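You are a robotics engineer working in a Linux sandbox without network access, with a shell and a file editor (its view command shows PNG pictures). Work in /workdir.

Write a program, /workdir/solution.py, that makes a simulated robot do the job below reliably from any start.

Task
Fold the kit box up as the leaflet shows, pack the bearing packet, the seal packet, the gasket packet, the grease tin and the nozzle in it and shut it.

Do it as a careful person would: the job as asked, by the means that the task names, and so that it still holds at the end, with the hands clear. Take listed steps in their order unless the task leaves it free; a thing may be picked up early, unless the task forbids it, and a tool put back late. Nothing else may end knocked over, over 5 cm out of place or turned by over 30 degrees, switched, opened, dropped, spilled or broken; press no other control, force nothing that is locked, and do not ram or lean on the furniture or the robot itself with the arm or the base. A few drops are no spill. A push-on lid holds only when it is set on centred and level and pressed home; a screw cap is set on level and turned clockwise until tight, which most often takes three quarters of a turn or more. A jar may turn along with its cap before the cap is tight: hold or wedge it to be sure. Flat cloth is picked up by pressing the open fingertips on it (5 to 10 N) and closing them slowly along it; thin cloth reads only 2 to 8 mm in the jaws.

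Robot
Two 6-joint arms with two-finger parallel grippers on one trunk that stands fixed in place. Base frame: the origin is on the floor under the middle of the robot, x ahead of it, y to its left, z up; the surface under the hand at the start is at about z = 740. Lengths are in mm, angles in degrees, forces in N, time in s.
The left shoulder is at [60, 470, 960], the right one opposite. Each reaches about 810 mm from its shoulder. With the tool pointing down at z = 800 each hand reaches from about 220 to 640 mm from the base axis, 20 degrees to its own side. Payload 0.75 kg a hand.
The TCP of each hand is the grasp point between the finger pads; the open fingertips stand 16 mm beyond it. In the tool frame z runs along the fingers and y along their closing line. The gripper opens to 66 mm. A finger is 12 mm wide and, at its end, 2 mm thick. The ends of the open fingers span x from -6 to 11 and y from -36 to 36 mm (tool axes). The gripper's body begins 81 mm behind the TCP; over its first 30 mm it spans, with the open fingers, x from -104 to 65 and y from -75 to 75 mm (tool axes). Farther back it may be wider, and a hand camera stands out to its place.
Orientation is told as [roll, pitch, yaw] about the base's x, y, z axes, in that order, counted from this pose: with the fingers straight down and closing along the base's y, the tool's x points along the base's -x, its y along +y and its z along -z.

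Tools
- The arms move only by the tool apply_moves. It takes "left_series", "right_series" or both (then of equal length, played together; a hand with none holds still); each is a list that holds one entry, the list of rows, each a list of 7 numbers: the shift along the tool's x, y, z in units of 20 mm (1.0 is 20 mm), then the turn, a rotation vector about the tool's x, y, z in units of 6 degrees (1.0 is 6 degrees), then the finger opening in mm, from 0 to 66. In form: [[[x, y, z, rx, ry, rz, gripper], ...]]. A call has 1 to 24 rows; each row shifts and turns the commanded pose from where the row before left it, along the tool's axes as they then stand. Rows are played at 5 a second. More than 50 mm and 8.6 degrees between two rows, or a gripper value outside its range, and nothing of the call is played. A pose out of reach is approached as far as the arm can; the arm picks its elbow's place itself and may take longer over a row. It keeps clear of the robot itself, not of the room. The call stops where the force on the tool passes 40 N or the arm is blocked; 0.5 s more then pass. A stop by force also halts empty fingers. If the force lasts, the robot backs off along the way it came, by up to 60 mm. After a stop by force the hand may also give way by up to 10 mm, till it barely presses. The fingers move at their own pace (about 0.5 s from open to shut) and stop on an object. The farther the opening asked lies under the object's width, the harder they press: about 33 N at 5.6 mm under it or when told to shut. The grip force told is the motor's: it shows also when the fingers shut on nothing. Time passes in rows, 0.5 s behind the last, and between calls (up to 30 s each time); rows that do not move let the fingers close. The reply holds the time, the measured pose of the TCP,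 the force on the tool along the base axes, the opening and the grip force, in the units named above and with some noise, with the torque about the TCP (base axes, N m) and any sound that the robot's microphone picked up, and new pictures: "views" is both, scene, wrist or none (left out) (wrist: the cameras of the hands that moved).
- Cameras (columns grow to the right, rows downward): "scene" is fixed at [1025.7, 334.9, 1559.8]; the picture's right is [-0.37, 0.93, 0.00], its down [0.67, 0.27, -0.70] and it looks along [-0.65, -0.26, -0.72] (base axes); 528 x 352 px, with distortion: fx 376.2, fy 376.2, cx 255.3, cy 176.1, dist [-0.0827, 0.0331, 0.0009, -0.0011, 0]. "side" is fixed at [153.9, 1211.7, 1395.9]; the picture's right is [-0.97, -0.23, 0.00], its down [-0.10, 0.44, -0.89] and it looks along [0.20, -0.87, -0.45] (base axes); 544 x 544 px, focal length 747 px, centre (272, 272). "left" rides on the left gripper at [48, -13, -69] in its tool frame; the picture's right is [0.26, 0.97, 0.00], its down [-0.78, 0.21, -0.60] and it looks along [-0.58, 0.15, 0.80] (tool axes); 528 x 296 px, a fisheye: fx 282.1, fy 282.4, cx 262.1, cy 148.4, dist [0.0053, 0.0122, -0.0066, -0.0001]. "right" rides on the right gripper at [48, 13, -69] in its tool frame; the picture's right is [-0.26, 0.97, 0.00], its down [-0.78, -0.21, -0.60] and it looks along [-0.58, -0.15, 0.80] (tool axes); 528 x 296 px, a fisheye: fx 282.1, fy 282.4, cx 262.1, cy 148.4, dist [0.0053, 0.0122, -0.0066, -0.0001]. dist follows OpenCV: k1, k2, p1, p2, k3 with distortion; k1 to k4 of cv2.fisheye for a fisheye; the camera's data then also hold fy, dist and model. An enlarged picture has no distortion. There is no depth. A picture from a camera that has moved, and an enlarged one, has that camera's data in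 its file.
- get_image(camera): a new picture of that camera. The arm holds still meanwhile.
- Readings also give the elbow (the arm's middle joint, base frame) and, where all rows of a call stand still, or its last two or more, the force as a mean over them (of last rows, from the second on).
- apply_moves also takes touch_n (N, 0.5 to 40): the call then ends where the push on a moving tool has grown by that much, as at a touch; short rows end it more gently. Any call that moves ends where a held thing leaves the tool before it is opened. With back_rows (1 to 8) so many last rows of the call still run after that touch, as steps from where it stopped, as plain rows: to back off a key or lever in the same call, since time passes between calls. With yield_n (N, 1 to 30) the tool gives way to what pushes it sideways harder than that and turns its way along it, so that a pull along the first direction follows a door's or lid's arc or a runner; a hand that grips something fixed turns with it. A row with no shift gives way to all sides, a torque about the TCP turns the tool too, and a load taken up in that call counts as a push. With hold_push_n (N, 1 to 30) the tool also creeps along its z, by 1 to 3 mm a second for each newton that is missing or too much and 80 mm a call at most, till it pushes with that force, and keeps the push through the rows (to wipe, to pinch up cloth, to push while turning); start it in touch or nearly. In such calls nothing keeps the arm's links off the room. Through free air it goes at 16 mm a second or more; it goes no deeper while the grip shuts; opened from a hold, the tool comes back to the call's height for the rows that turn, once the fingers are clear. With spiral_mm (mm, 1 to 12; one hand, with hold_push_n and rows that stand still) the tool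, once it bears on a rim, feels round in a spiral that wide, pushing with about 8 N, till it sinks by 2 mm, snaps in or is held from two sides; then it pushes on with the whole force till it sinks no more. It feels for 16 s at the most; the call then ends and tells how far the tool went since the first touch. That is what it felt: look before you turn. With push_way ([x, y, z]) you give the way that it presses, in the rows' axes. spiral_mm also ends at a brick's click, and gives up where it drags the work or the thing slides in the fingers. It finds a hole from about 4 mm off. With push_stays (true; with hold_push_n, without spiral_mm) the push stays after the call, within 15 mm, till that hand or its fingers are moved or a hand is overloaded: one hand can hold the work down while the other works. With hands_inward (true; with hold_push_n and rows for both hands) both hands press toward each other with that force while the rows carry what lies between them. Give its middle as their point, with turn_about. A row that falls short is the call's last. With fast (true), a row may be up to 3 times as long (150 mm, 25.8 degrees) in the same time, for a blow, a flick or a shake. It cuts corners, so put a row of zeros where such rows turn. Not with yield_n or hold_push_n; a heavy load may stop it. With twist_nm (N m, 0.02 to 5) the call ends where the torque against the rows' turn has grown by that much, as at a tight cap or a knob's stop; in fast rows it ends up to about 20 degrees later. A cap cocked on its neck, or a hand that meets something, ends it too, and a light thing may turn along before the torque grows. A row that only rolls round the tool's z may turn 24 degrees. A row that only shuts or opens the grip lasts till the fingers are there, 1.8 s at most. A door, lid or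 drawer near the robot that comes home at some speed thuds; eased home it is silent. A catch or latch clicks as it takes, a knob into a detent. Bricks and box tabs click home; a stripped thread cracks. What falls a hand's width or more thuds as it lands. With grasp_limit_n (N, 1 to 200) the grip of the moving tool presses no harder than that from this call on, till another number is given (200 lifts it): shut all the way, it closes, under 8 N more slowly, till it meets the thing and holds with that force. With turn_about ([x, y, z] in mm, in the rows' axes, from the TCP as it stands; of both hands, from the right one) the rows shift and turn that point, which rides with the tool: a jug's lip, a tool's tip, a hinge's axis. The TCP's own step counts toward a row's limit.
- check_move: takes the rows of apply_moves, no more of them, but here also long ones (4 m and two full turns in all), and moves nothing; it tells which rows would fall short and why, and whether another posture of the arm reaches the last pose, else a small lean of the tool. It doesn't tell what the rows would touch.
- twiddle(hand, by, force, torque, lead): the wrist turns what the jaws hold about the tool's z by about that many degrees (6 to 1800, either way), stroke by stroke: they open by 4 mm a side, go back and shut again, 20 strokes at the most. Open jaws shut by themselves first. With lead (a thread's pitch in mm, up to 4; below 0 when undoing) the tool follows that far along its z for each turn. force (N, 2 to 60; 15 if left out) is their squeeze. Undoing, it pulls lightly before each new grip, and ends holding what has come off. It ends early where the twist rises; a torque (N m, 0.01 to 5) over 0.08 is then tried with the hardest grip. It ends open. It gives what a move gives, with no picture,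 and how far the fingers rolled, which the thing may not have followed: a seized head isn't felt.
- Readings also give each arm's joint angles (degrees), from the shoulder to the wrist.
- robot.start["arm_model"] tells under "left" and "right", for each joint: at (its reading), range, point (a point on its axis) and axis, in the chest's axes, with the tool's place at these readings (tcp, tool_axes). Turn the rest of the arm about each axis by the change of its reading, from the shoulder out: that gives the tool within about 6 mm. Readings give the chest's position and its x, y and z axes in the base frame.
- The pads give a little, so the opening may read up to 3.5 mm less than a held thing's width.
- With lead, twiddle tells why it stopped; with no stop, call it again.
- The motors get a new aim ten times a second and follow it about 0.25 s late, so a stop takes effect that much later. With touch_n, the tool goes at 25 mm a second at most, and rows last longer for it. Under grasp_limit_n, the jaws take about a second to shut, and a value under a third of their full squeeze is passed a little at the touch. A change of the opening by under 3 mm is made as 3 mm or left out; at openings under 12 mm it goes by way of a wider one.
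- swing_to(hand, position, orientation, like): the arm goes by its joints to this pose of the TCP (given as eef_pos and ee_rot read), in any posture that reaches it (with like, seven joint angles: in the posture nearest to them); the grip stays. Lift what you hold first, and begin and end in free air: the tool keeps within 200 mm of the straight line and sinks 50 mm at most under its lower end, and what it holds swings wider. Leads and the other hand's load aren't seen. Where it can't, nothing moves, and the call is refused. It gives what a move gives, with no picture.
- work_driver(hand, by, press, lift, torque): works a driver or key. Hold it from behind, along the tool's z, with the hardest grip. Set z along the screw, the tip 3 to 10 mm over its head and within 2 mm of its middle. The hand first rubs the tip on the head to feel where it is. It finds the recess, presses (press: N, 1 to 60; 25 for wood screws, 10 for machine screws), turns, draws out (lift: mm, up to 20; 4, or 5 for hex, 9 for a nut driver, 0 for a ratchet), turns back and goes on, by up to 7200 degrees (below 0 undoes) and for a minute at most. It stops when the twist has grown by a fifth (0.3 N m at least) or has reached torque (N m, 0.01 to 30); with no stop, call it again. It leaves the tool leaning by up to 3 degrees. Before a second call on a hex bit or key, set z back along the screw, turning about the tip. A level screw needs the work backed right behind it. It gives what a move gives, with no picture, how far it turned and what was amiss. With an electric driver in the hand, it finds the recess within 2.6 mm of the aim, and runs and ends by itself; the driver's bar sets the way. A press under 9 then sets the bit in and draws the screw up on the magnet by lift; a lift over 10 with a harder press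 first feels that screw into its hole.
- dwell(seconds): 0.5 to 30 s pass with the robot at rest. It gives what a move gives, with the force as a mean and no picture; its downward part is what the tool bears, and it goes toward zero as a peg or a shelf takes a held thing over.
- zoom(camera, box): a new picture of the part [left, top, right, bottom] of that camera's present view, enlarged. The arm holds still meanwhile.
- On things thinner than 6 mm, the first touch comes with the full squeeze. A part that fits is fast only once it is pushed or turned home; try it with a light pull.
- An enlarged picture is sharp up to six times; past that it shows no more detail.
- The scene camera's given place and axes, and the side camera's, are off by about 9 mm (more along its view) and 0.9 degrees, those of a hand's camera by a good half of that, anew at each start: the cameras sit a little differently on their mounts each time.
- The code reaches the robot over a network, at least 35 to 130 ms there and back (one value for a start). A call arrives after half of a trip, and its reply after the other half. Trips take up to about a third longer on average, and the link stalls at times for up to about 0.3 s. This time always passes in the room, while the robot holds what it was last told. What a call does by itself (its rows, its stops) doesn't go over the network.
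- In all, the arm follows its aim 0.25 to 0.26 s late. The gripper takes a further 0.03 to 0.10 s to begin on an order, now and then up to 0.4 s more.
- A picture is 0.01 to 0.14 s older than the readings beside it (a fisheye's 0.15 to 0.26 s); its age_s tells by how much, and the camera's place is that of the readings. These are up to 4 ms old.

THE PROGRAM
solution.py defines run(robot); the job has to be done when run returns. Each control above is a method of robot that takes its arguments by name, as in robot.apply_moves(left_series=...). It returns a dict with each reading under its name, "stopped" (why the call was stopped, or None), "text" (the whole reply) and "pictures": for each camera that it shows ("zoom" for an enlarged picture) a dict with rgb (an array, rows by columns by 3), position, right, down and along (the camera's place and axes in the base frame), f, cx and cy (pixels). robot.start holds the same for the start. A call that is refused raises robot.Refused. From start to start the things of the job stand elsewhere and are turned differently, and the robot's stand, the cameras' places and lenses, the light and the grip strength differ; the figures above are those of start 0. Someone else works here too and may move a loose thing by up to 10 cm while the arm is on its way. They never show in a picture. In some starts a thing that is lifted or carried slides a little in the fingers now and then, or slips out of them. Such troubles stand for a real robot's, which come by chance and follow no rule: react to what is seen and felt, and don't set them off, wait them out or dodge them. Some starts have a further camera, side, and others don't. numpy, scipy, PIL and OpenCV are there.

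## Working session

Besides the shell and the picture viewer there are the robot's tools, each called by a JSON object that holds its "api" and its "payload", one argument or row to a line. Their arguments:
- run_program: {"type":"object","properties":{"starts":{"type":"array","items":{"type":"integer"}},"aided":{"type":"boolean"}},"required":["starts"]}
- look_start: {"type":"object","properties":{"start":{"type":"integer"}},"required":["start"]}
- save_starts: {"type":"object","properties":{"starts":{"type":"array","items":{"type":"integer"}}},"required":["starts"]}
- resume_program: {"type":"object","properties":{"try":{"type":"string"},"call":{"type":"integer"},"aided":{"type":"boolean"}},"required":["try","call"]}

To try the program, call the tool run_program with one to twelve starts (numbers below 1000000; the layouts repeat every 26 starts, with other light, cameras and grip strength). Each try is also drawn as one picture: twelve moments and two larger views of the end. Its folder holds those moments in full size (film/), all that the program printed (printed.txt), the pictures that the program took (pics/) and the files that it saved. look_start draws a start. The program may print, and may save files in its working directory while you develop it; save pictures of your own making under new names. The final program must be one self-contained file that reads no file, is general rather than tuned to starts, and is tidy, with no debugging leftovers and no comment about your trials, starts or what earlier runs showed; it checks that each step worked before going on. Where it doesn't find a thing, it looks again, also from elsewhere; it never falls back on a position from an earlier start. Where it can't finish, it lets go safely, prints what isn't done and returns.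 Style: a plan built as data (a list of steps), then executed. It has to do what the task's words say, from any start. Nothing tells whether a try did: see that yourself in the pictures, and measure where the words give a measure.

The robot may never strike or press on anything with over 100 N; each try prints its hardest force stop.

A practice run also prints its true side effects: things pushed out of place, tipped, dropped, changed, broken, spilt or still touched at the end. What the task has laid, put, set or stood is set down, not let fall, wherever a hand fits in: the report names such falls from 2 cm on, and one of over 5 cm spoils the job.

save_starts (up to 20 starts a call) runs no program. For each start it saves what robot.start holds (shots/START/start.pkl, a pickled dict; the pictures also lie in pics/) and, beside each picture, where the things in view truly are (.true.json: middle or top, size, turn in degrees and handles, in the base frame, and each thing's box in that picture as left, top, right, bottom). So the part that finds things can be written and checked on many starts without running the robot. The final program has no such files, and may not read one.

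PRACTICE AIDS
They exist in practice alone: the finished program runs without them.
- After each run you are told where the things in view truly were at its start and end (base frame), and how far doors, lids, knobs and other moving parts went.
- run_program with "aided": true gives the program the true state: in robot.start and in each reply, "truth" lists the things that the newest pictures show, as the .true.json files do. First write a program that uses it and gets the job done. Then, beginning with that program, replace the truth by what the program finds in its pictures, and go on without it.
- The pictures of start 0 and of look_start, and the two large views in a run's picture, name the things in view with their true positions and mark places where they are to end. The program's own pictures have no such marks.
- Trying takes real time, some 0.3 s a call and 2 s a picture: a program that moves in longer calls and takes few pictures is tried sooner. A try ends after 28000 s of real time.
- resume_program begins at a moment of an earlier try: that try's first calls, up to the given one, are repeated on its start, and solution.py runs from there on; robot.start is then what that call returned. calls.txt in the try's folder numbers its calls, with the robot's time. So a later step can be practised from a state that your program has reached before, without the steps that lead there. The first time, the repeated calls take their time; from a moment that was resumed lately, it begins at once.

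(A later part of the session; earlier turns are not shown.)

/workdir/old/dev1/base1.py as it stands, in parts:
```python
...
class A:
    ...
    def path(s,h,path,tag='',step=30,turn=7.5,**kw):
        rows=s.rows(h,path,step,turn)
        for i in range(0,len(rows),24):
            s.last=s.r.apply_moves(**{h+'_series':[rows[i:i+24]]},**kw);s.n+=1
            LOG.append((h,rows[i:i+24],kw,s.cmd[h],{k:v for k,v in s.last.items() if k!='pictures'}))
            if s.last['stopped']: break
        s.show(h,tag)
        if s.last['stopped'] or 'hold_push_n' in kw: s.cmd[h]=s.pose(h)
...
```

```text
start 63: the program ran to its end; ended at 2317 s after 1076 calls; force stops 2, the hardest at 46 N; side effects: none; picture: runs/077_start63/film.png
truly, at the start (base frame, mm): kit box middle [427.0, 133.0, 741.0], turned -164.0 degrees; bearing packet middle [450.0, 354.0, 754.0], turned 106.0 degrees; kit box inside top [428.0, 132.0, 743.0], turned -164.0 degrees; seal packet middle [593.0, 314.0, 753.0], turned -76.0 degrees; gasket packet middle [666.0, 350.0, 749.0], turned 122.0 degrees; grease tin middle [291.0, -223.0, 751.0], turned 92.0 degrees; nozzle middle [390.0, -281.0, 755.0], turned -132.0 degrees; kit box right lid wing middle [388.0, -95.0, 741.0], turned to 0.0 degrees (shut 90.0, open 0.0); kit box right back ear middle [350.0, 3.0, 741.0], turned to 0.0 degrees (shut 90.0, open 0.0); kit box lid middle [483.0, -64.0, 741.0], turned to 0.0 degrees (shut 90.0, open 0.0); kit box inner wall middle [384.0, 286.0, 741.0], turned to 0.0 degrees (shut 90.0, open 0.0); kit box wall top middle [391.0, 260.0, 741.0], turned to -0.0 degrees (shut 90.0, open 0.0); kit box back wall middle [456.0, 32.0, 741.0], turned to -0.0 degrees (shut 90.0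, open 0.0); kit box front wall middle [399.0, 234.0, 741.0], turned to -0.0 degrees (shut 90.0, open 0.0); kit box right side middle [321.0, 103.0, 741.0], turned to 0.0 degrees (shut 90.0, open 0.0); kit box left front ear middle [504.0, 267.0, 741.0], turned to -0.0 degrees (shut 90.0, open 0.0)
truly, at the end (base frame, mm): kit box middle [401.0, 0.0, 741.0], turned 177.0 degrees; bearing packet middle [355.0, 24.0, 757.0], turned 177.0 degrees; kit box inside top [401.0, -2.0, 743.0], turned 177.0 degrees; seal packet middle [409.0, 21.0, 756.0], turned -93.0 degrees; gasket packet middle [455.0, 14.0, 752.0], turned 87.0 degrees; grease tin middle [367.0, -30.0, 754.0], turned 128.0 degrees; nozzle middle [425.0, -42.0, 758.0], turned -80.0 degrees; kit box right front ear middle [348.0, 81.0, 765.0], turned to 89.6 degrees (shut 90.0, open 0.0); kit box wall top middle [405.0, 78.0, 789.0], turned to 83.5 degrees (shut 90.0, open 0.0); kit box right back ear middle [337.0, -75.0, 765.0], turned to 89.4 degrees (shut 90.0, open 0.0); kit box front wall middle [405.0, 82.0, 765.0], turned to 89.4 degrees (shut 90.0, open 0.0); kit box back wall middle [397.0, -82.0, 765.0], turned to 88.2 degrees (shut 90.0, open 0.0); kit box inner wall middle [405.0, 75.0, 766.0], turned to 95.5 degrees (shut 90.0, open 0.0); kit box lid flap middle [405.0, 70.0, 763.0], turned to 85.6 degrees (shut 90.0, open 0.0); kit box left front ear middle [463.0, 75.0, 765.0], turned to 89.6 degrees (shut 90.0, open 0.0); kit box left back ear middle [457.0, -81.0, 765.0], turned to 89.4 degrees (shut 90.0, open 0.0)
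truly, parts that move: kit box right lid wing turns from 90 (shut) to 0 (open) degrees: 0 at the start, 0 to 161.9 on the way, 88.9 at the end; kit box right back ear turns from 90 (shut) to 0 (open) degrees: 0 at the start, -18.4 to 168.6 on the way, 89.4 at the end; kit box lid turns from 90 (shut) to 0 (open) degrees: 0 at the start, -0.5 to 94.2 on the way, 94.2 at the end; kit box inner wall turns from 90 (shut) to 0 (open) degrees: 0 at the start, -0.1 to 154.5 on the way, 95.5 at the end; kit box wall top turns from 90 (shut) to 0 (open) degrees: -0 at the start, -0.2 to 85.1 on the way, 83.5 at the end; kit box back wall turns from 90 (shut) to 0 (open) degrees: -0 at the start, -1.7 to 88.2 on the way, 88.2 at the end; kit box front wall turns from 90 (shut) to 0 (open) degrees: -0 at the start, -1.5 to 92.4 on the way, 89.4 at the end; kit box right side turns from 90 (shut) to 0 (open) degrees: 0 at the start, 0 to 144.5 on the way, 89.6 at the end
clear the working place: the bearing packet has slipped from the fingers
The box is folded, packed and shut.

start 66: the program ran to its end; ended at 2391 s after 1110 calls; force stops 2, the hardest at 50 N; side effects: none; picture: runs/077_start66/film.png
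truly, at the start (base frame, mm): kit box middle [458.0, 108.0, 741.0], turned 151.0 degrees; bearing packet middle [498.0, 407.0, 754.0], turned -85.0 degrees; kit box inside top [457.0, 106.0, 743.0], turned 151.0 degrees; seal packet middle [610.0, 315.0, 753.0], turned 156.0 degrees; gasket packet middle [393.0, 468.0, 749.0], turned 32.0 degrees; grease tin middle [378.0, -279.0, 751.0], turned -105.0 degrees; nozzle middle [495.0, -278.0, 755.0], turned 97.0 degrees; kit box lid middle [357.0, -71.0, 741.0], turned to 0.0 degrees (shut 90.0, open 0.0); kit box back wall middle [406.0, 16.0, 741.0], turned to -0.0 degrees (shut 90.0, open 0.0); kit box right lid wing middle [269.0, -25.0, 741.0], turned to 0.0 degrees (shut 90.0, open 0.0); kit box right back ear middle [311.0, 70.0, 741.0], turned to 0.0 degrees (shut 90.0, open 0.0); kit box left lid wing middle [443.0, -123.0, 741.0], turned to 0.0 degrees (shut 90.0, open 0.0); kit box lid flap middle [311.0, -154.0, 741.0], turned to 0.0 degrees (shut 90.0, open 0.0); kit box left back ear middle [502.0, -37.0, 741.0], turned to 0.0 degrees (shut 90.0, open 0.0); kit box right side middle [362.0, 162.0, 741.0], turned to 0.0 degrees (shut 90.0, open 0.0); kit box left side middle [554.0, 54.0, 741.0], turned to 0.0 degrees (shut 90.0, open 0.0)
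truly, at the end (base frame, mm): kit box middle [408.0, 2.0, 741.0], turned 176.0 degrees; bearing packet middle [363.0, 26.0, 757.0], turned -93.0 degrees; kit box inside top [408.0, 1.0, 743.0], turned 176.0 degrees; seal packet middle [411.0, 27.0, 756.0], turned 177.0 degrees; gasket packet middle [462.0, 9.0, 752.0], turned 85.0 degrees; grease tin middle [371.0, -28.0, 754.0], turned -54.0 degrees; nozzle middle [436.0, -37.0, 758.0], turned 145.0 degrees; kit box right front ear middle [357.0, 84.0, 765.0], turned to 89.6 degrees (shut 90.0, open 0.0); kit box wall top middle [414.0, 81.0, 789.0], turned to 83.9 degrees (shut 90.0, open 0.0); kit box right back ear middle [343.0, -72.0, 765.0], turned to 89.4 degrees (shut 90.0, open 0.0); kit box front wall middle [414.0, 84.0, 765.0], turned to 89.4 degrees (shut 90.0, open 0.0); kit box back wall middle [403.0, -80.0, 765.0], turned to 88.0 degrees (shut 90.0, open 0.0); kit box inner wall middle [414.0, 77.0, 766.0], turned to 95.2 degrees (shut 90.0, open 0.0); kit box lid flap middle [413.0, 72.0, 763.0], turned to 85.3 degrees (shut 90.0, open 0.0); kit box left back ear middle [463.0, -80.0, 765.0], turned to 89.4 degrees (shut 90.0, open 0.0); kit box left front ear middle [471.0, 76.0, 765.0], turned to 89.6 degrees (shut 90.0, open 0.0)
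truly, parts that move: kit box lid turns from 90 (shut) to 0 (open) degrees: 0 at the start, -0.7 to 94.5 on the way, 94.5 at the end; kit box back wall turns from 90 (shut) to 0 (open) degrees: -0 at the start, -1.8 to 88 on the way, 88 at the end; kit box right lid wing turns from 90 (shut) to 0 (open) degrees: 0 at the start, 0 to 157.7 on the way, 87.8 at the end; kit box right back ear turns from 90 (shut) to 0 (open) degrees: 0 at the start, -16.2 to 167.1 on the way, 89.4 at the end; kit box left lid wing turns from 90 (shut) to 0 (open) degrees: 0 at the start, 0 to 161.7 on the way, 89.9 at the end; kit box lid flap turns from 90 (shut) to 0 (open) degrees: 0 at the start, 0 to 135 on the way, 85.3 at the end; kit box left back ear turns from 90 (shut) to 0 (open) degrees: 0 at the start, -7.3 to 168.3 on the way, 89.4 at the end; kit box right side turns from 90 (shut) to 0 (open) degrees: 0 at the start, 0 to 144 on the way, 89.6 at the end
pack the bearing packet: the bearing packet has slipped from the fingers
pack the bearing packet: the bearing packet has slipped from the fingers
The box is folded, packed and shut.

start 68: the program ran to its end; ended at 2758 s after 1231 calls; force stops 2, the hardest at 56 N; side effects: none; picture: runs/077_start68/film.png
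truly, at the start (base frame, mm): kit box middle [445.0, 106.0, 741.0], turned 168.0 degrees; bearing packet middle [448.0, 349.0, 754.0], turned -176.0 degrees; kit box inside top [444.0, 104.0, 743.0], turned 168.0 degrees; seal packet middle [533.0, 371.0, 753.0], turned 99.0 degrees; gasket packet middle [637.0, 247.0, 749.0], turned 86.0 degrees; grease tin middle [495.0, -290.0, 751.0], turned 5.0 degrees; nozzle middle [573.0, -237.0, 755.0], turned -132.0 degrees; kit box right front ear middle [358.0, 233.0, 741.0], turned to -0.0 degrees (shut 90.0, open 0.0); kit box inner wall middle [476.0, 261.0, 741.0], turned to 0.0 degrees (shut 90.0, open 0.0); kit box wall top middle [471.0, 235.0, 741.0], turned to -0.0 degrees (shut 90.0, open 0.0); kit box front wall middle [466.0, 209.0, 741.0], turned to -0.0 degrees (shut 90.0, open 0.0); kit box right lid wing middle [304.0, -78.0, 741.0], turned to 0.0 degrees (shut 90.0, open 0.0); kit box lid middle [403.0, -95.0, 741.0], turned to -0.0 degrees (shut 90.0, open 0.0); kit box right side middle [337.0, 128.0, 741.0], turned to 0.0 degrees (shut 90.0, open 0.0); kit box right back ear middle [316.0, 25.0, 741.0], turned to 0.0 degrees (shut 90.0, open 0.0); kit box back wall middle [423.0, 2.0, 741.0], turned to -0.0 degrees (shut 90.0, open 0.0)
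truly, at the end (base frame, mm): kit box middle [401.0, 3.0, 741.0], turned 179.0 degrees; bearing packet middle [352.0, 20.0, 757.0], turned 178.0 degrees; kit box inside top [401.0, 2.0, 743.0], turned 179.0 degrees; seal packet middle [406.0, 26.0, 756.0], turned 89.0 degrees; gasket packet middle [454.0, 19.0, 752.0], turned 88.0 degrees; nozzle middle [425.0, -38.0, 758.0], turned -60.0 degrees; kit box right front ear middle [345.0, 83.0, 765.0], turned to 89.6 degrees (shut 90.0, open 0.0); kit box wall top middle [403.0, 82.0, 789.0], turned to 85.6 degrees (shut 90.0, open 0.0); kit box right back ear middle [339.0, -73.0, 765.0], turned to 89.5 degrees (shut 90.0, open 0.0); kit box front wall middle [403.0, 85.0, 765.0], turned to 89.4 degrees (shut 90.0, open 0.0); kit box back wall middle [399.0, -79.0, 765.0], turned to 88.4 degrees (shut 90.0, open 0.0); kit box inner wall middle [403.0, 78.0, 766.0], turned to 93.5 degrees (shut 90.0, open 0.0); kit box lid flap middle [402.0, 74.0, 763.0], turned to 85.8 degrees (shut 90.0, open 0.0); kit box left back ear middle [459.0, -76.0, 765.0], turned to 89.5 degrees (shut 90.0, open 0.0); kit box left front ear middle [460.0, 80.0, 765.0], turned to 89.6 degrees (shut 90.0, open 0.0); kit box right side middle [314.0, 6.0, 765.0], turned to 89.5 degrees (shut 90.0, open 0.0)
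truly, parts that move: kit box right front ear turns from 90 (shut) to 0 (open) degrees: -0 at the start, -19.8 to 168 on the way, 89.6 at the end; kit box inner wall turns from 90 (shut) to 0 (open) degrees: 0 at the start, -0.1 to 154.5 on the way, 93.5 at the end; kit box wall top turns from 90 (shut) to 0 (open) degrees: -0 at the start, -0.2 to 87.2 on the way, 85.6 at the end; kit box front wall turns from 90 (shut) to 0 (open) degrees: -0 at the start, -1.5 to 92.3 on the way, 89.4 at the end; kit box right lid wing turns from 90 (shut) to 0 (open) degrees: 0 at the start, 0 to 162.3 on the way, 89.6 at the end; kit box lid turns from 90 (shut) to 0 (open) degrees: -0 at the start, -1.2 to 94 on the way, 94 at the end; kit box right side turns from 90 (shut) to 0 (open) degrees: 0 at the start, 0 to 145.1 on the way, 89.5 at the end; kit box right back ear turns from 90 (shut) to 0 (open) degrees: 0 at the start, -20.2 to 166.4 on the way, 89.5 at the end
The box is folded, packed and shut.

start 70: the program ran to its end; ended at 2397 s after 1114 calls; force stops 2, the hardest at 44 N; side effects: none; picture: runs/077_start70/film.png
truly, at the start (base frame, mm): kit box middle [389.0, 74.0, 741.0], turned 175.0 degrees; bearing packet middle [493.0, 339.0, 754.0], turned -15.0 degrees; kit box inside top [388.0, 72.0, 743.0], turned 175.0 degrees; seal packet middle [358.0, 287.0, 753.0], turned 75.0 degrees; gasket packet middle [349.0, 404.0, 749.0], turned -130.0 degrees; grease tin middle [542.0, -396.0, 751.0], turned -6.0 degrees; nozzle middle [398.0, -307.0, 755.0], turned -160.0 degrees; kit box lid middle [371.0, -131.0, 741.0], turned to 0.0 degrees (shut 90.0, open 0.0); kit box back wall middle [380.0, -31.0, 741.0], turned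 to -0.0 degrees (shut 90.0, open 0.0); kit box right lid wing middle [271.0, -125.0, 741.0], turned to 0.0 degrees (shut 90.0, open 0.0); kit box right back ear middle [270.0, -21.0, 741.0], turned to 0.0 degrees (shut 90.0, open 0.0); kit box wall top middle [400.0, 205.0, 741.0], turned to -0.0 degrees (shut 90.0, open 0.0); kit box front wall middle [398.0, 179.0, 741.0], turned to -0.0 degrees (shut 90.0, open 0.0); kit box inner wall middle [402.0, 232.0, 741.0], turned to 0.0 degrees (shut 90.0, open 0.0); kit box left lid wing middle [470.0, -142.0, 741.0], turned to 0.0 degrees (shut 90.0, open 0.0); kit box lid flap middle [363.0, -226.0, 741.0], turned to 0.0 degrees (shut 90.0, open 0.0)
truly, at the end (base frame, mm): kit box middle [400.0, 3.0, 741.0], turned 176.0 degrees; bearing packet middle [358.0, 22.0, 757.0], turned -4.0 degrees; kit box inside top [400.0, 1.0, 743.0], turned 176.0 degrees; seal packet middle [409.0, 26.0, 756.0], turned 176.0 degrees; gasket packet middle [453.0, 18.0, 752.0], turned -94.0 degrees; grease tin middle [363.0, -28.0, 754.0], turned 65.0 degrees; nozzle middle [426.0, -38.0, 758.0], turned -110.0 degrees; kit box right front ear middle [347.0, 85.0, 765.0], turned to 89.6 degrees (shut 90.0, open 0.0); kit box wall top middle [405.0, 81.0, 789.0], turned to 84.3 degrees (shut 90.0, open 0.0); kit box right back ear middle [335.0, -72.0, 765.0], turned to 89.5 degrees (shut 90.0, open 0.0); kit box front wall middle [405.0, 85.0, 765.0], turned to 89.4 degrees (shut 90.0, open 0.0); kit box back wall middle [395.0, -79.0, 765.0], turned to 88.3 degrees (shut 90.0, open 0.0); kit box inner wall middle [405.0, 77.0, 766.0], turned to 94.8 degrees (shut 90.0, open 0.0); kit box lid flap middle [404.0, 73.0, 763.0], turned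 to 85.7 degrees (shut 90.0, open 0.0); kit box left back ear middle [455.0, -79.0, 765.0], turned to 89.5 degrees (shut 90.0, open 0.0); kit box left front ear middle [462.0, 78.0, 765.0], turned to 89.6 degrees (shut 90.0, open 0.0)
truly, parts that move: kit box lid turns from 90 (shut) to 0 (open) degrees: 0 at the start, -0.6 to 94.2 on the way, 94.2 at the end; kit box back wall turns from 90 (shut) to 0 (open) degrees: -0 at the start, -2.1 to 88.3 on the way, 88.3 at the end; kit box right lid wing turns from 90 (shut) to 0 (open) degrees: 0 at the start, 0 to 156.8 on the way, 87.8 at the end; kit box right back ear turns from 90 (shut) to 0 (open) degrees: 0 at the start, -16.7 to 168.6 on the way, 89.5 at the end; kit box wall top turns from 90 (shut) to 0 (open) degrees: -0 at the start, -0.2 to 85.9 on the way, 84.3 at the end; kit box front wall turns from 90 (shut) to 0 (open) degrees: -0 at the start, -2.2 to 91.2 on the way, 89.4 at the end; kit box inner wall turns from 90 (shut) to 0 (open) degrees: 0 at the start, -0.1 to 154.5 on the way, 94.8 at the end; kit box left lid wing turns from 90 (shut) to 0 (open) degrees: 0 at the start, 0 to 163.8 on the way, 90.8 at the end
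The box is folded, packed and shut.

start 71: the program ran to its end; ended at 2336 s after 1064 calls; force stops 1, the hardest at 48 N; side effects: none; picture: runs/077_start71/film.png
truly, at the start (base frame, mm): kit box middle [414.0, 96.0, 741.0], turned -166.0 degrees; bearing packet middle [558.0, 329.0, 754.0], turned -121.0 degrees; kit box inside top [415.0, 94.0, 743.0], turned -166.0 degrees; seal packet middle [331.0, 320.0, 753.0], turned 53.0 degrees; gasket packet middle [494.0, 421.0, 749.0], turned -85.0 degrees; grease tin middle [322.0, -245.0, 751.0], turned -128.0 degrees; nozzle middle [578.0, -302.0, 755.0], turned -150.0 degrees; kit box right back ear middle [333.0, -33.0, 741.0], turned to 0.0 degrees (shut 90.0, open 0.0); kit box right lid wing middle [368.0, -131.0, 741.0], turned to 0.0 degrees (shut 90.0, open 0.0); kit box back wall middle [440.0, -6.0, 741.0], turned to -0.0 degrees (shut 90.0, open 0.0); kit box lid middle [465.0, -103.0, 741.0], turned to 0.0 degrees (shut 90.0, open 0.0); kit box right side middle [307.0, 69.0, 741.0], turned to 0.0 degrees (shut 90.0, open 0.0); kit box lid flap middle [488.0, -196.0, 741.0], turned to 0.0 degrees (shut 90.0, open 0.0); kit box right front ear middle [281.0, 173.0, 741.0], turned to -0.0 degrees (shut 90.0, open 0.0); kit box left lid wing middle [562.0, -82.0, 741.0], turned to 0.0 degrees (shut 90.0, open 0.0); kit box left back ear middle [546.0, 21.0, 741.0], turned to 0.0 degrees (shut 90.0, open 0.0)
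truly, at the end (base frame, mm): kit box middle [397.0, -4.0, 741.0], turned 176.0 degrees; bearing packet middle [354.0, 18.0, 757.0], turned -94.0 degrees; kit box inside top [397.0, -6.0, 743.0], turned 176.0 degrees; seal packet middle [400.0, 20.0, 756.0], turned 86.0 degrees; gasket packet middle [456.0, 11.0, 752.0], turned -96.0 degrees; grease tin middle [368.0, -39.0, 754.0], turned -85.0 degrees; nozzle middle [425.0, -41.0, 758.0], turned -79.0 degrees; kit box right front ear middle [345.0, 78.0, 765.0], turned to 89.6 degrees (shut 90.0, open 0.0); kit box right back ear middle [332.0, -78.0, 765.0], turned to 89.4 degrees (shut 90.0, open 0.0); kit box wall top middle [402.0, 75.0, 789.0], turned to 85.5 degrees (shut 90.0, open 0.0); kit box back wall middle [392.0, -86.0, 765.0], turned to 87.8 degrees (shut 90.0, open 0.0); kit box front wall middle [402.0, 78.0, 765.0], turned to 89.4 degrees (shut 90.0, open 0.0); kit box inner wall middle [402.0, 71.0, 766.0], turned to 93.6 degrees (shut 90.0, open 0.0); kit box lid flap middle [402.0, 66.0, 763.0], turned to 85.0 degrees (shut 90.0, open 0.0); kit box left front ear middle [459.0, 71.0, 765.0], turned to 89.6 degrees (shut 90.0, open 0.0); kit box lid middle [397.0, -11.0, 785.0], turned to 94.7 degrees (shut 90.0, open 0.0)
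truly, parts that move: kit box right back ear turns from 90 (shut) to 0 (open) degrees: 0 at the start, -22.6 to 166.5 on the way, 89.4 at the end; kit box right lid wing turns from 90 (shut) to 0 (open) degrees: 0 at the start, -0.5 to 157 on the way, 87.8 at the end; kit box back wall turns from 90 (shut) to 0 (open) degrees: -0 at the start, -0.9 to 87.8 on the way, 87.8 at the end; kit box lid turns from 90 (shut) to 0 (open) degrees: 0 at the start, -0.7 to 94.7 on the way, 94.7 at the end; kit box right side turns from 90 (shut) to 0 (open) degrees: 0 at the start, -0.1 to 145.7 on the way, 89.6 at the end; kit box lid flap turns from 90 (shut) to 0 (open) degrees: 0 at the start, 0 to 137.8 on the way, 85 at the end; kit box right front ear turns from 90 (shut) to 0 (open) degrees: -0 at the start, -22.3 to 166.1 on the way, 89.6 at the end; kit box left lid wing turns from 90 (shut) to 0 (open) degrees: 0 at the start, 0 to 159.2 on the way, 88.4 at the end
The box is folded, packed and shut.

start 72: the program ran to its end; ended at 2290 s after 1012 calls; force stops 2, the hardest at 46 N; side effects: none; picture: runs/077_start72/film.png
truly, at the start (base frame, mm): kit box middle [389.0, 91.0, 741.0], turned -170.0 degrees; bearing packet middle [332.0, 443.0, 754.0], turned -170.0 degrees; kit box inside top [389.0, 89.0, 743.0], turned -170.0 degrees; seal packet middle [441.0, 527.0, 753.0], turned 83.0 degrees; gasket packet middle [515.0, 318.0, 749.0], turned -88.0 degrees; grease tin middle [500.0, -297.0, 751.0], turned 159.0 degrees; nozzle middle [331.0, -239.0, 755.0], turned -1.0 degrees; kit box right back ear middle [300.0, -32.0, 741.0], turned to 0.0 degrees (shut 90.0, open 0.0); kit box right side middle [281.0, 71.0,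 741.0], turned to 0.0 degrees (shut 90.0, open 0.0); kit box back wall middle [408.0, -13.0, 741.0], turned to -0.0 degrees (shut 90.0, open 0.0); kit box right lid wing middle [328.0, -132.0, 741.0], turned to 0.0 degrees (shut 90.0, open 0.0); kit box lid middle [426.0, -111.0, 741.0], turned to 0.0 degrees (shut 90.0, open 0.0); kit box right front ear middle [261.0, 176.0, 741.0], turned to -0.0 degrees (shut 90.0, open 0.0); kit box inner wall middle [360.0, 247.0, 741.0], turned to 0.0 degrees (shut 90.0, open 0.0); kit box wall top middle [365.0, 221.0, 741.0], turned to -0.0 degrees (shut 90.0, open 0.0); kit box front wall middle [370.0, 194.0, 741.0], turned to -0.0 degrees (shut 90.0, open 0.0)
truly, at the end (base frame, mm): kit box middle [385.0, -2.0, 741.0], turned 178.0 degrees; bearing packet middle [334.0, 20.0, 757.0], turned 178.0 degrees; kit box inside top [385.0, -3.0, 743.0], turned 178.0 degrees; seal packet middle [392.0, 22.0, 756.0], turned 87.0 degrees; gasket packet middle [437.0, 18.0, 752.0], turned -93.0 degrees; grease tin middle [352.0, -40.0, 754.0], turned -127.0 degrees; nozzle middle [415.0, -39.0, 758.0], turned 31.0 degrees; kit box right back ear middle [322.0, -78.0, 765.0], turned to 89.4 degrees (shut 90.0, open 0.0); kit box right front ear middle [330.0, 79.0, 765.0], turned to 89.6 degrees (shut 90.0, open 0.0); kit box wall top middle [388.0, 77.0, 789.0], turned to 84.5 degrees (shut 90.0, open 0.0); kit box back wall middle [382.0, -84.0, 765.0], turned to 88.1 degrees (shut 90.0, open 0.0); kit box front wall middle [388.0, 80.0, 765.0], turned to 89.4 degrees (shut 90.0, open 0.0); kit box inner wall middle [388.0, 73.0, 766.0], turned to 94.5 degrees (shut 90.0, open 0.0); kit box lid flap middle [387.0, 69.0, 763.0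], turned to 85.4 degrees (shut 90.0, open 0.0); kit box left back ear middle [443.0, -82.0, 765.0], turned to 89.4 degrees (shut 90.0, open 0.0); kit box left front ear middle [445.0, 75.0, 765.0], turned to 89.6 degrees (shut 90.0, open 0.0)
truly, parts that move: kit box right back ear turns from 90 (shut) to 0 (open) degrees: 0 at the start, -21.6 to 168.4 on the way, 89.4 at the end; kit box right side turns from 90 (shut) to 0 (open) degrees: 0 at the start, 0 to 145.5 on the way, 89.6 at the end; kit box back wall turns from 90 (shut) to 0 (open) degrees: -0 at the start, -4.2 to 88.1 on the way, 88.1 at the end; kit box right lid wing turns from 90 (shut) to 0 (open) degrees: 0 at the start, 0 to 164.9 on the way, 90.5 at the end; kit box lid turns from 90 (shut) to 0 (open) degrees: 0 at the start, -0.7 to 94.4 on the way, 94.4 at the end; kit box right front ear turns from 90 (shut) to 0 (open) degrees: -0 at the start, -21.2 to 170.6 on the way, 89.6 at the end; kit box inner wall turns from 90 (shut) to 0 (open) degrees: 0 at the start, 0 to 154.5 on the way, 94.5 at the end; kit box wall top turns from 90 (shut) to 0 (open) degrees: -0 at the start, -0.5 to 86.2 on the way, 84.5 at the end
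The box is folded, packed and shut.

start 74: the program ran to its end; ended at 2368 s after 1064 calls; force stops 1, the hardest at 41 N; side effects: none; picture: runs/077_start74/film.png
truly, at the start (base frame, mm): kit box middle [448.0, 67.0, 741.0], turned -169.0 degrees; bearing packet middle [353.0, 448.0, 754.0], turned 58.0 degrees; kit box inside top [449.0, 65.0, 743.0], turned -169.0 degrees; seal packet middle [424.0, 388.0, 753.0], turned -174.0 degrees; gasket packet middle [325.0, 352.0, 749.0], turned 92.0 degrees; grease tin middle [377.0, -294.0, 751.0], turned 174.0 degrees; nozzle middle [483.0, -348.0, 755.0], turned -120.0 degrees; kit box right lid wing middle [391.0, -157.0, 741.0], turned to 0.0 degrees (shut 90.0, open 0.0); kit box right back ear middle [361.0, -58.0, 741.0], turned to 0.0 degrees (shut 90.0, open 0.0); kit box lid middle [488.0, -135.0, 741.0], turned to 0.0 degrees (shut 90.0, open 0.0); kit box back wall middle [469.0, -37.0, 741.0], turned to -0.0 degrees (shut 90.0, open 0.0); kit box lid flap middle [507.0, -228.0, 741.0], turned to 0.0 degrees (shut 90.0, open 0.0); kit box right side middle [340.0, 45.0, 741.0], turned to 0.0 degrees (shut 90.0, open 0.0); kit box left lid wing middle [587.0, -118.0, 741.0], turned to 0.0 degrees (shut 90.0, open 0.0); kit box left back ear middle [577.0, -15.0, 741.0], turned to 0.0 degrees (shut 90.0, open 0.0); kit box inner wall middle [417.0, 222.0, 741.0], turned to 0.0 degrees (shut 90.0, open 0.0)
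truly, at the end (base frame, mm): kit box middle [390.0, 0.0, 741.0], turned 176.0 degrees; bearing packet middle [344.0, 17.0, 757.0], turned -4.0 degrees; kit box inside top [390.0, -1.0, 743.0], turned 176.0 degrees; seal packet middle [399.0, 24.0, 756.0], turned 178.0 degrees; gasket packet middle [444.0, 14.0, 752.0], turned 87.0 degrees; grease tin middle [356.0, -33.0, 754.0], turned -134.0 degrees; nozzle middle [418.0, -34.0, 758.0], turned -47.0 degrees; kit box right front ear middle [338.0, 82.0, 765.0], turned to 89.6 degrees (shut 90.0, open 0.0); kit box wall top middle [395.0, 79.0, 789.0], turned to 86.2 degrees (shut 90.0, open 0.0); kit box right back ear middle [325.0, -74.0, 765.0], turned to 89.5 degrees (shut 90.0, open 0.0); kit box back wall middle [385.0, -82.0, 765.0], turned to 87.4 degrees (shut 90.0, open 0.0); kit box front wall middle [395.0, 82.0, 765.0], turned to 89.4 degrees (shut 90.0, open 0.0); kit box inner wall middle [395.0, 75.0, 766.0], turned to 92.9 degrees (shut 90.0, open 0.0); kit box lid flap middle [395.0, 70.0, 763.0], turned to 84.6 degrees (shut 90.0, open 0.0); kit box left back ear middle [445.0, -82.0, 765.0], turned to 89.5 degrees (shut 90.0, open 0.0); kit box left front ear middle [453.0, 75.0, 765.0], turned to 89.6 degrees (shut 90.0, open 0.0)
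truly, parts that move: kit box right lid wing turns from 90 (shut) to 0 (open) degrees: 0 at the start, 0 to 155 on the way, 87.8 at the end; kit box right back ear turns from 90 (shut) to 0 (open) degrees: 0 at the start, -21.7 to 165.6 on the way, 89.5 at the end; kit box lid turns from 90 (shut) to 0 (open) degrees: 0 at the start, -0.9 to 95.1 on the way, 95 at the end; kit box back wall turns from 90 (shut) to 0 (open) degrees: -0 at the start, -2.8 to 87.4 on the way, 87.4 at the end; kit box lid flap turns from 90 (shut) to 0 (open) degrees: 0 at the start, 0 to 128.7 on the way, 84.6 at the end; kit box right side turns from 90 (shut) to 0 (open) degrees: 0 at the start, 0 to 146.2 on the way, 89.7 at the end; kit box left lid wing turns from 90 (shut) to 0 (open) degrees: 0 at the start, 0 to 155.5 on the way, 87.8 at the end; kit box left back ear turns from 90 (shut) to 0 (open) degrees: 0 at the start, -7.6 to 166.7 on the way, 89.5 at the end
pack the bearing packet: the bearing packet has slipped from the fingers
The box is folded, packed and shut.

start 75: the program ran to its end; ended at 2160 s after 1002 calls; force stops 0; side effects: none; picture: runs/077_start75/film.png
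truly, at the start (base frame, mm): kit box middle [425.0, 76.0, 741.0], turned -177.0 degrees; bearing packet middle [579.0, 450.0, 754.0], turned 116.0 degrees; kit box inside top [425.0, 74.0, 743.0], turned -177.0 degrees; seal packet middle [314.0, 428.0, 753.0], turned 69.0 degrees; gasket packet middle [511.0, 373.0, 749.0], turned -63.0 degrees; grease tin middle [365.0, -310.0, 751.0], turned 154.0 degrees; nozzle middle [512.0, -376.0, 755.0], turned -13.0 degrees; kit box right back ear middle [321.0, -35.0, 741.0], turned to 0.0 degrees (shut 90.0, open 0.0); kit box inner wall middle [417.0, 234.0, 741.0], turned to 0.0 degrees (shut 90.0, open 0.0); kit box wall top middle [419.0, 208.0, 741.0], turned to -0.0 degrees (shut 90.0, open 0.0); kit box right lid wing middle [336.0, -138.0, 741.0], turned to 0.0 degrees (shut 90.0, open 0.0); kit box right side middle [315.0, 70.0, 741.0], turned to 0.0 degrees (shut 90.0, open 0.0); kit box front wall middle [420.0, 181.0, 741.0], turned to -0.0 degrees (shut 90.0, open 0.0); kit box right front ear middle [310.0, 177.0, 741.0], turned to -0.0 degrees (shut 90.0, open 0.0); kit box back wall middle [431.0, -30.0, 741.0], turned to -0.0 degrees (shut 90.0, open 0.0); kit box lid middle [436.0, -129.0, 741.0], turned to 0.0 degrees (shut 90.0, open 0.0)
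truly, at the end (base frame, mm): kit box middle [397.0, 3.0, 741.0], turned 176.0 degrees; bearing packet middle [351.0, 24.0, 757.0], turned 87.0 degrees; kit box inside top [396.0, 1.0, 743.0], turned 176.0 degrees; seal packet middle [405.0, 27.0, 756.0], turned 87.0 degrees; gasket packet middle [451.0, 15.0, 752.0], turned -94.0 degrees; grease tin middle [363.0, -31.0, 754.0], turned -152.0 degrees; nozzle middle [426.0, -32.0, 758.0], turned 63.0 degrees; kit box right front ear middle [344.0, 85.0, 765.0], turned to 89.6 degrees (shut 90.0, open 0.0); kit box right back ear middle [332.0, -72.0, 765.0], turned to 89.5 degrees (shut 90.0, open 0.0); kit box wall top middle [401.0, 81.0, 789.0], turned to 84.2 degrees (shut 90.0, open 0.0); kit box back wall middle [392.0, -79.0, 765.0], turned to 88.9 degrees (shut 90.0, open 0.0); kit box front wall middle [402.0, 85.0, 765.0], turned to 89.4 degrees (shut 90.0, open 0.0); kit box inner wall middle [401.0, 78.0, 766.0], turned to 94.9 degrees (shut 90.0, open 0.0); kit box lid flap middle [401.0, 74.0, 763.0], turned to 86.5 degrees (shut 90.0, open 0.0); kit box left back ear middle [452.0, -79.0, 765.0], turned to 89.5 degrees (shut 90.0, open 0.0); kit box left front ear middle [459.0, 78.0, 765.0], turned to 89.6 degrees (shut 90.0, open 0.0)
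truly, parts that move: kit box right back ear turns from 90 (shut) to 0 (open) degrees: 0 at the start, -19.4 to 163.9 on the way, 89.5 at the end; kit box inner wall turns from 90 (shut) to 0 (open) degrees: 0 at the start, 0 to 154.5 on the way, 94.9 at the end; kit box wall top turns from 90 (shut) to 0 (open) degrees: -0 at the start, -0.3 to 85.6 on the way, 84.2 at the end; kit box right lid wing turns from 90 (shut) to 0 (open) degrees: 0 at the start, -0.3 to 156.4 on the way, 87.8 at the end; kit box right side turns from 90 (shut) to 0 (open) degrees: 0 at the start, 0 to 144.9 on the way, 89.5 at the end; kit box front wall turns from 90 (shut) to 0 (open) degrees: -0 at the start, -2 to 93.3 on the way, 89.4 at the end; kit box right front ear turns from 90 (shut) to 0 (open) degrees: -0 at the start, -19 to 164.7 on the way, 89.6 at the end; kit box back wall turns from 90 (shut) to 0 (open) degrees: -0 at the start, -1.8 to 88.9 on the way, 88.9 at the end
The box is folded, packed and shut.

start 76: the program ran to its end; ended at 2122 s after 952 calls; force stops 2, the hardest at 48 N; side effects: none; picture: runs/077_start76/film.png
truly, at the start (base frame, mm): kit box middle [345.0, 45.0, 741.0], turned 156.0 degrees; bearing packet middle [283.0, 408.0, 754.0], turned -10.0 degrees; kit box inside top [345.0, 43.0, 743.0], turned 156.0 degrees; seal packet middle [368.0, 389.0, 753.0], turned -48.0 degrees; gasket packet middle [482.0, 331.0, 749.0], turned 25.0 degrees; grease tin middle [336.0, -327.0, 751.0], turned -10.0 degrees; nozzle middle [459.0, -208.0, 755.0], turned 45.0 degrees; kit box back wall middle [303.0, -52.0, 741.0], turned to -0.0 degrees (shut 90.0, open 0.0); kit box left back ear middle [404.0, -95.0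, 741.0], turned to 0.0 degrees (shut 90.0, open 0.0); kit box lid middle [263.0, -143.0, 741.0], turned to -0.0 degrees (shut 90.0, open 0.0); kit box left lid wing middle [354.0, -186.0, 741.0], turned to 0.0 degrees (shut 90.0, open 0.0); kit box left side middle [446.0, 1.0, 741.0], turned to 0.0 degrees (shut 90.0, open 0.0); kit box inner wall middle [409.0, 190.0, 741.0], turned to 0.0 degrees (shut 90.0, open 0.0); kit box right back ear middle [203.0, -7.0, 741.0], turned to 0.0 degrees (shut 90.0, open 0.0); kit box wall top middle [398.0, 166.0, 741.0], turned to -0.0 degrees (shut 90.0, open 0.0); kit box right lid wing middle [170.0, -106.0, 741.0], turned to 0.0 degrees (shut 90.0, open 0.0)
truly, at the end (base frame, mm): kit box middle [396.0, 2.0, 741.0], turned 177.0 degrees; bearing packet middle [350.0, 21.0, 757.0], turned -3.0 degrees; kit box inside top [396.0, 0.0, 743.0], turned 177.0 degrees; seal packet middle [404.0, 26.0, 756.0], turned -3.0 degrees; gasket packet middle [456.0, 16.0, 752.0], turned 86.0 degrees; grease tin middle [367.0, -31.0, 754.0], turned 43.0 degrees; nozzle middle [424.0, -36.0, 758.0], turned 99.0 degrees; kit box right front ear middle [342.0, 83.0, 765.0], turned to 89.6 degrees (shut 90.0, open 0.0); kit box right back ear middle [332.0, -74.0, 765.0], turned to 89.4 degrees (shut 90.0, open 0.0); kit box wall top middle [400.0, 80.0, 789.0], turned to 85.7 degrees (shut 90.0, open 0.0); kit box back wall middle [392.0, -80.0, 765.0], turned to 87.6 degrees (shut 90.0, open 0.0); kit box front wall middle [400.0, 84.0, 765.0], turned to 89.4 degrees (shut 90.0, open 0.0); kit box inner wall middle [399.0, 77.0, 766.0], turned to 93.4 degrees (shut 90.0, open 0.0); kit box lid flap middle [399.0, 72.0, 763.0], turned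 to 84.9 degrees (shut 90.0, open 0.0); kit box right side middle [310.0, 6.0, 765.0], turned to 89.6 degrees (shut 90.0, open 0.0); kit box right lid wing middle [314.0, 1.0, 767.0], turned to 89.1 degrees (shut 90.0, open 0.0)
truly, parts that move: kit box back wall turns from 90 (shut) to 0 (open) degrees: -0 at the start, -2.1 to 87.6 on the way, 87.6 at the end; kit box left back ear turns from 90 (shut) to 0 (open) degrees: 0 at the start, -8.9 to 167.4 on the way, 89.4 at the end; kit box lid turns from 90 (shut) to 0 (open) degrees: -0 at the start, -1.6 to 94.8 on the way, 94.8 at the end; kit box left lid wing turns from 90 (shut) to 0 (open) degrees: 0 at the start, 0 to 161.8 on the way, 93.2 at the end; kit box left side turns from 90 (shut) to 0 (open) degrees: 0 at the start, 0 to 141.1 on the way, 89.6 at the end; kit box inner wall turns from 90 (shut) to 0 (open) degrees: 0 at the start, 0 to 154.5 on the way, 93.4 at the end; kit box right back ear turns from 90 (shut) to 0 (open) degrees: 0 at the start, -21.8 to 164.1 on the way, 89.4 at the end; kit box wall top turns from 90 (shut) to 0 (open) degrees: -0 at the start, -0.3 to 87.2 on the way, 85.7 at the end
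The box is folded, packed and shut.
```

```bash
cd /workdir; cmp solution.py tmp/final_077.py && echo same; ls runs/077_start68 runs/077_start68/film; ls runs/077_start68/pics | wc -l; ls runs/077_start68/pics | grep png | tail -40 | tr '\n' ' '; cat runs/077_start68/printed.txt; tail -5 runs/077_start68/calls.txt | cut -c1-200; cat tmp/mont.py
```

```text
same
runs/077_start68:
calls.txt
film
film.png
pics
printed.txt
solution.py

runs/077_start68/film:
00_0s.png
01_60s.png
02_143s.png
03_222s.png
04_454s.png
05_701s.png
06_963s.png
07_1193s.png
08_1638s.png
09_2019s.png
10_2615s.png
11_2758s.png
366
607_left.png 633_right.png 636_right.png 638_right.png 657_right.png 660_right.png 662_right.png 688_left.png 691_left.png 693_left.png 706_left.png 710_left.png 712_left.png 724_left.png 727_left.png 729_left.png 745_left.png 748_left.png 764_left.png 767_left.png 778_left.png 782_left.png 798_left.png 801_left.png 818_left.png 821_left.png 846_left.png 849_left.png 877_right.png 880_right.png 910_left.png 913_left.png 929_right.png 932_right.png 946_right.png 950_right.png 965_right.png 968_right.png 984_right.png 987_right.png The box is folded, packed and shut.
1227 2742.2 s apply_moves
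1228 2744.2 s apply_moves
1229 2744.4 s get_image
1230 2756.9 s apply_moves
1231 2757.9 s apply_moves
import sys,cv2,numpy as np
out=sys.argv[1]; nc=int(sys.argv[2]); sc=float(sys.argv[3]); fs=sys.argv[4:]
ims=[]
for f in fs:
    im=cv2.imread(f)
    if sc<0: im=im[::-1,::-1].copy()
    im=cv2.resize(im,None,fx=abs(sc),fy=abs(sc),interpolation=cv2.INTER_AREA if abs(sc)<1 else cv2.INTER_CUBIC)
    cv2.putText(im,f.split('/')[-1][:-4],(3,12),0,0.45,(0,255,255),1)
    ims.append(im)
H=max(i.shape[0] for i in ims);W=max(i.shape[1] for i in ims)
nr=(len(ims)+nc-1)//nc
M=np.zeros((nr*H,nc*W,3),np.uint8)
for k,im in enumerate(ims):
    M[k//nc*H:k//nc*H+im.shape[0],k%nc*W:k%nc*W+im.shape[1]]=im
cv2.imwrite(out,M)
```

View /workdir/runs/077_start68/film.png

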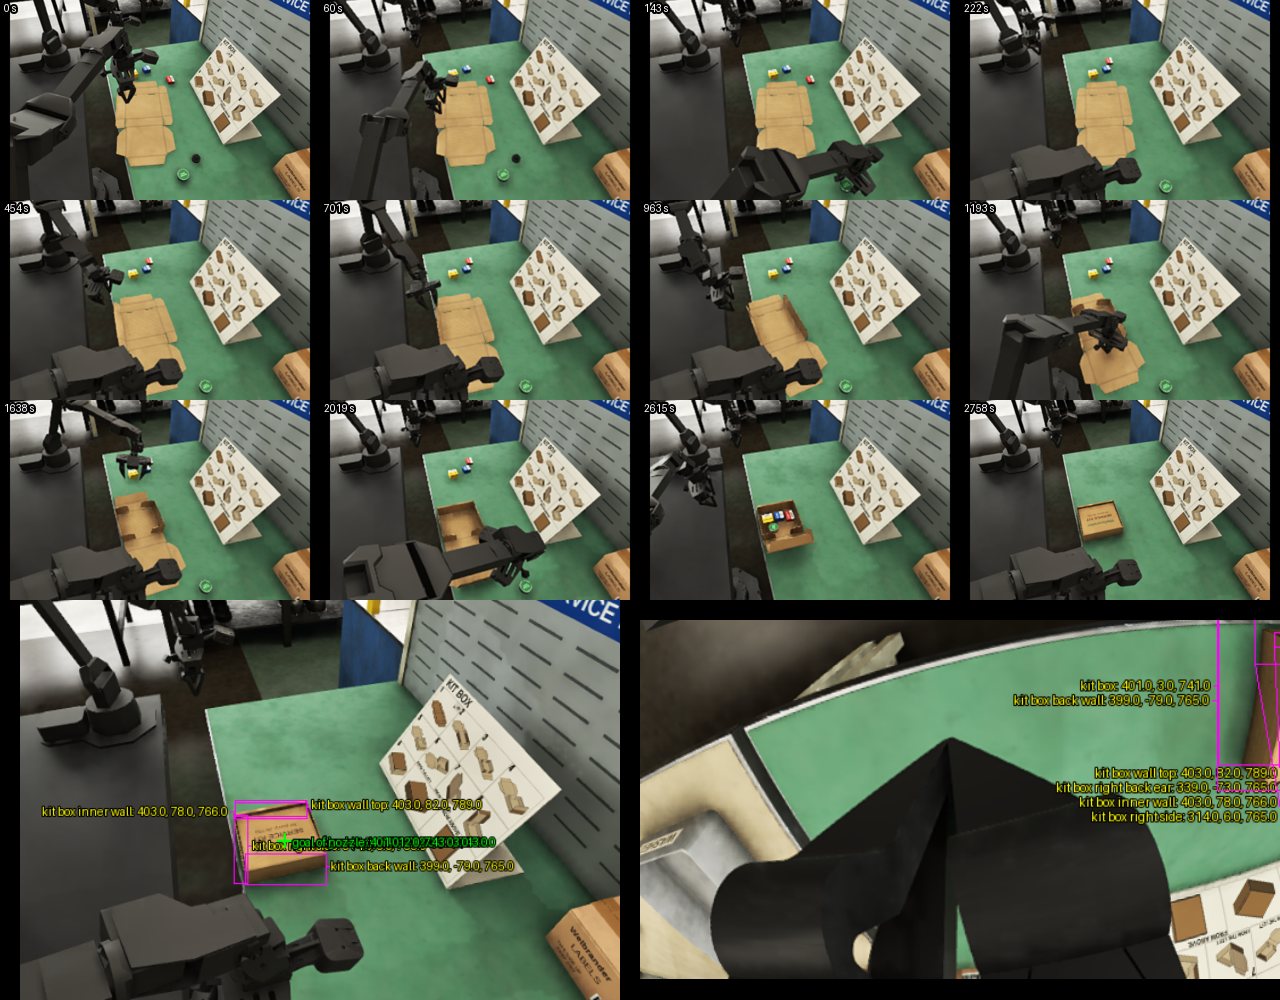

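```bash
cd /workdir; python3 - <<'EOF'
import glob, os, re, cv2, numpy as np
rows=[]
for s in (55,58,60,63,66,68,70,71,72,74,75,76):
    fs=sorted(glob.glob(f"runs/077_start{s}/pics/*.png"), key=lambda f:int(os.path.basename(f).split('_')[0]))
    print(s,[os.path.basename(f) for f in fs[-6:]])
    rows.append((s,fs))
def tile(f,s):
    im=cv2.imread(f); cv2.putText(im,f"{s} {os.path.basename(f)}",(4,16),0,0.6,(0,255,255),2); return im
open_=[tile(fs[-5],s) for s,fs in rows]
shut=[tile(fs[-1],s) for s,fs in rows]
for name,ims in (("open",open_),("shut",shut)):
    cv2.imwrite(f"tmp/077_{name}.png",np.vstack([np.hstack(ims[i:i+3]) for i in range(0,12,3)]))
EOF
```

```text
55 ['1096_right.png', '1116_right.png', '1118_right.png', '1121_right.png', '1144_left.png', '1147_left.png']
58 ['1143_right.png', '1165_right.png', '1167_right.png', '1170_right.png', '1195_left.png', '1198_left.png']
60 ['1044_right.png', '1064_right.png', '1066_right.png', '1069_right.png', '1092_left.png', '1096_left.png']
63 ['1094_right.png', '1113_right.png', '1115_right.png', '1118_right.png', '1141_left.png', '1144_left.png']
66 ['1123_right.png', '1144_right.png', '1146_right.png', '1149_right.png', '1175_left.png', '1178_left.png']
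68 ['1244_right.png', '1267_right.png', '1269_right.png', '1272_right.png', '1298_left.png', '1301_left.png']
70 ['1131_right.png', '1150_right.png', '1152_right.png', '1155_right.png', '1180_left.png', '1183_left.png']
71 ['1073_right.png', '1096_right.png', '1098_right.png', '1101_right.png', '1129_left.png', '1132_left.png']
72 ['1028_right.png', '1050_right.png', '1052_right.png', '1055_right.png', '1076_left.png', '1079_left.png']
74 ['1080_right.png', '1099_right.png', '1101_right.png', '1105_right.png', '1129_left.png', '1132_left.png']
75 ['1015_right.png', '1037_right.png', '1039_right.png', '1043_right.png', '1066_left.png', '1069_left.png']
76 ['968_right.png', '986_right.png', '988_right.png', '992_right.png', '1016_left.png', '1019_left.png']
```

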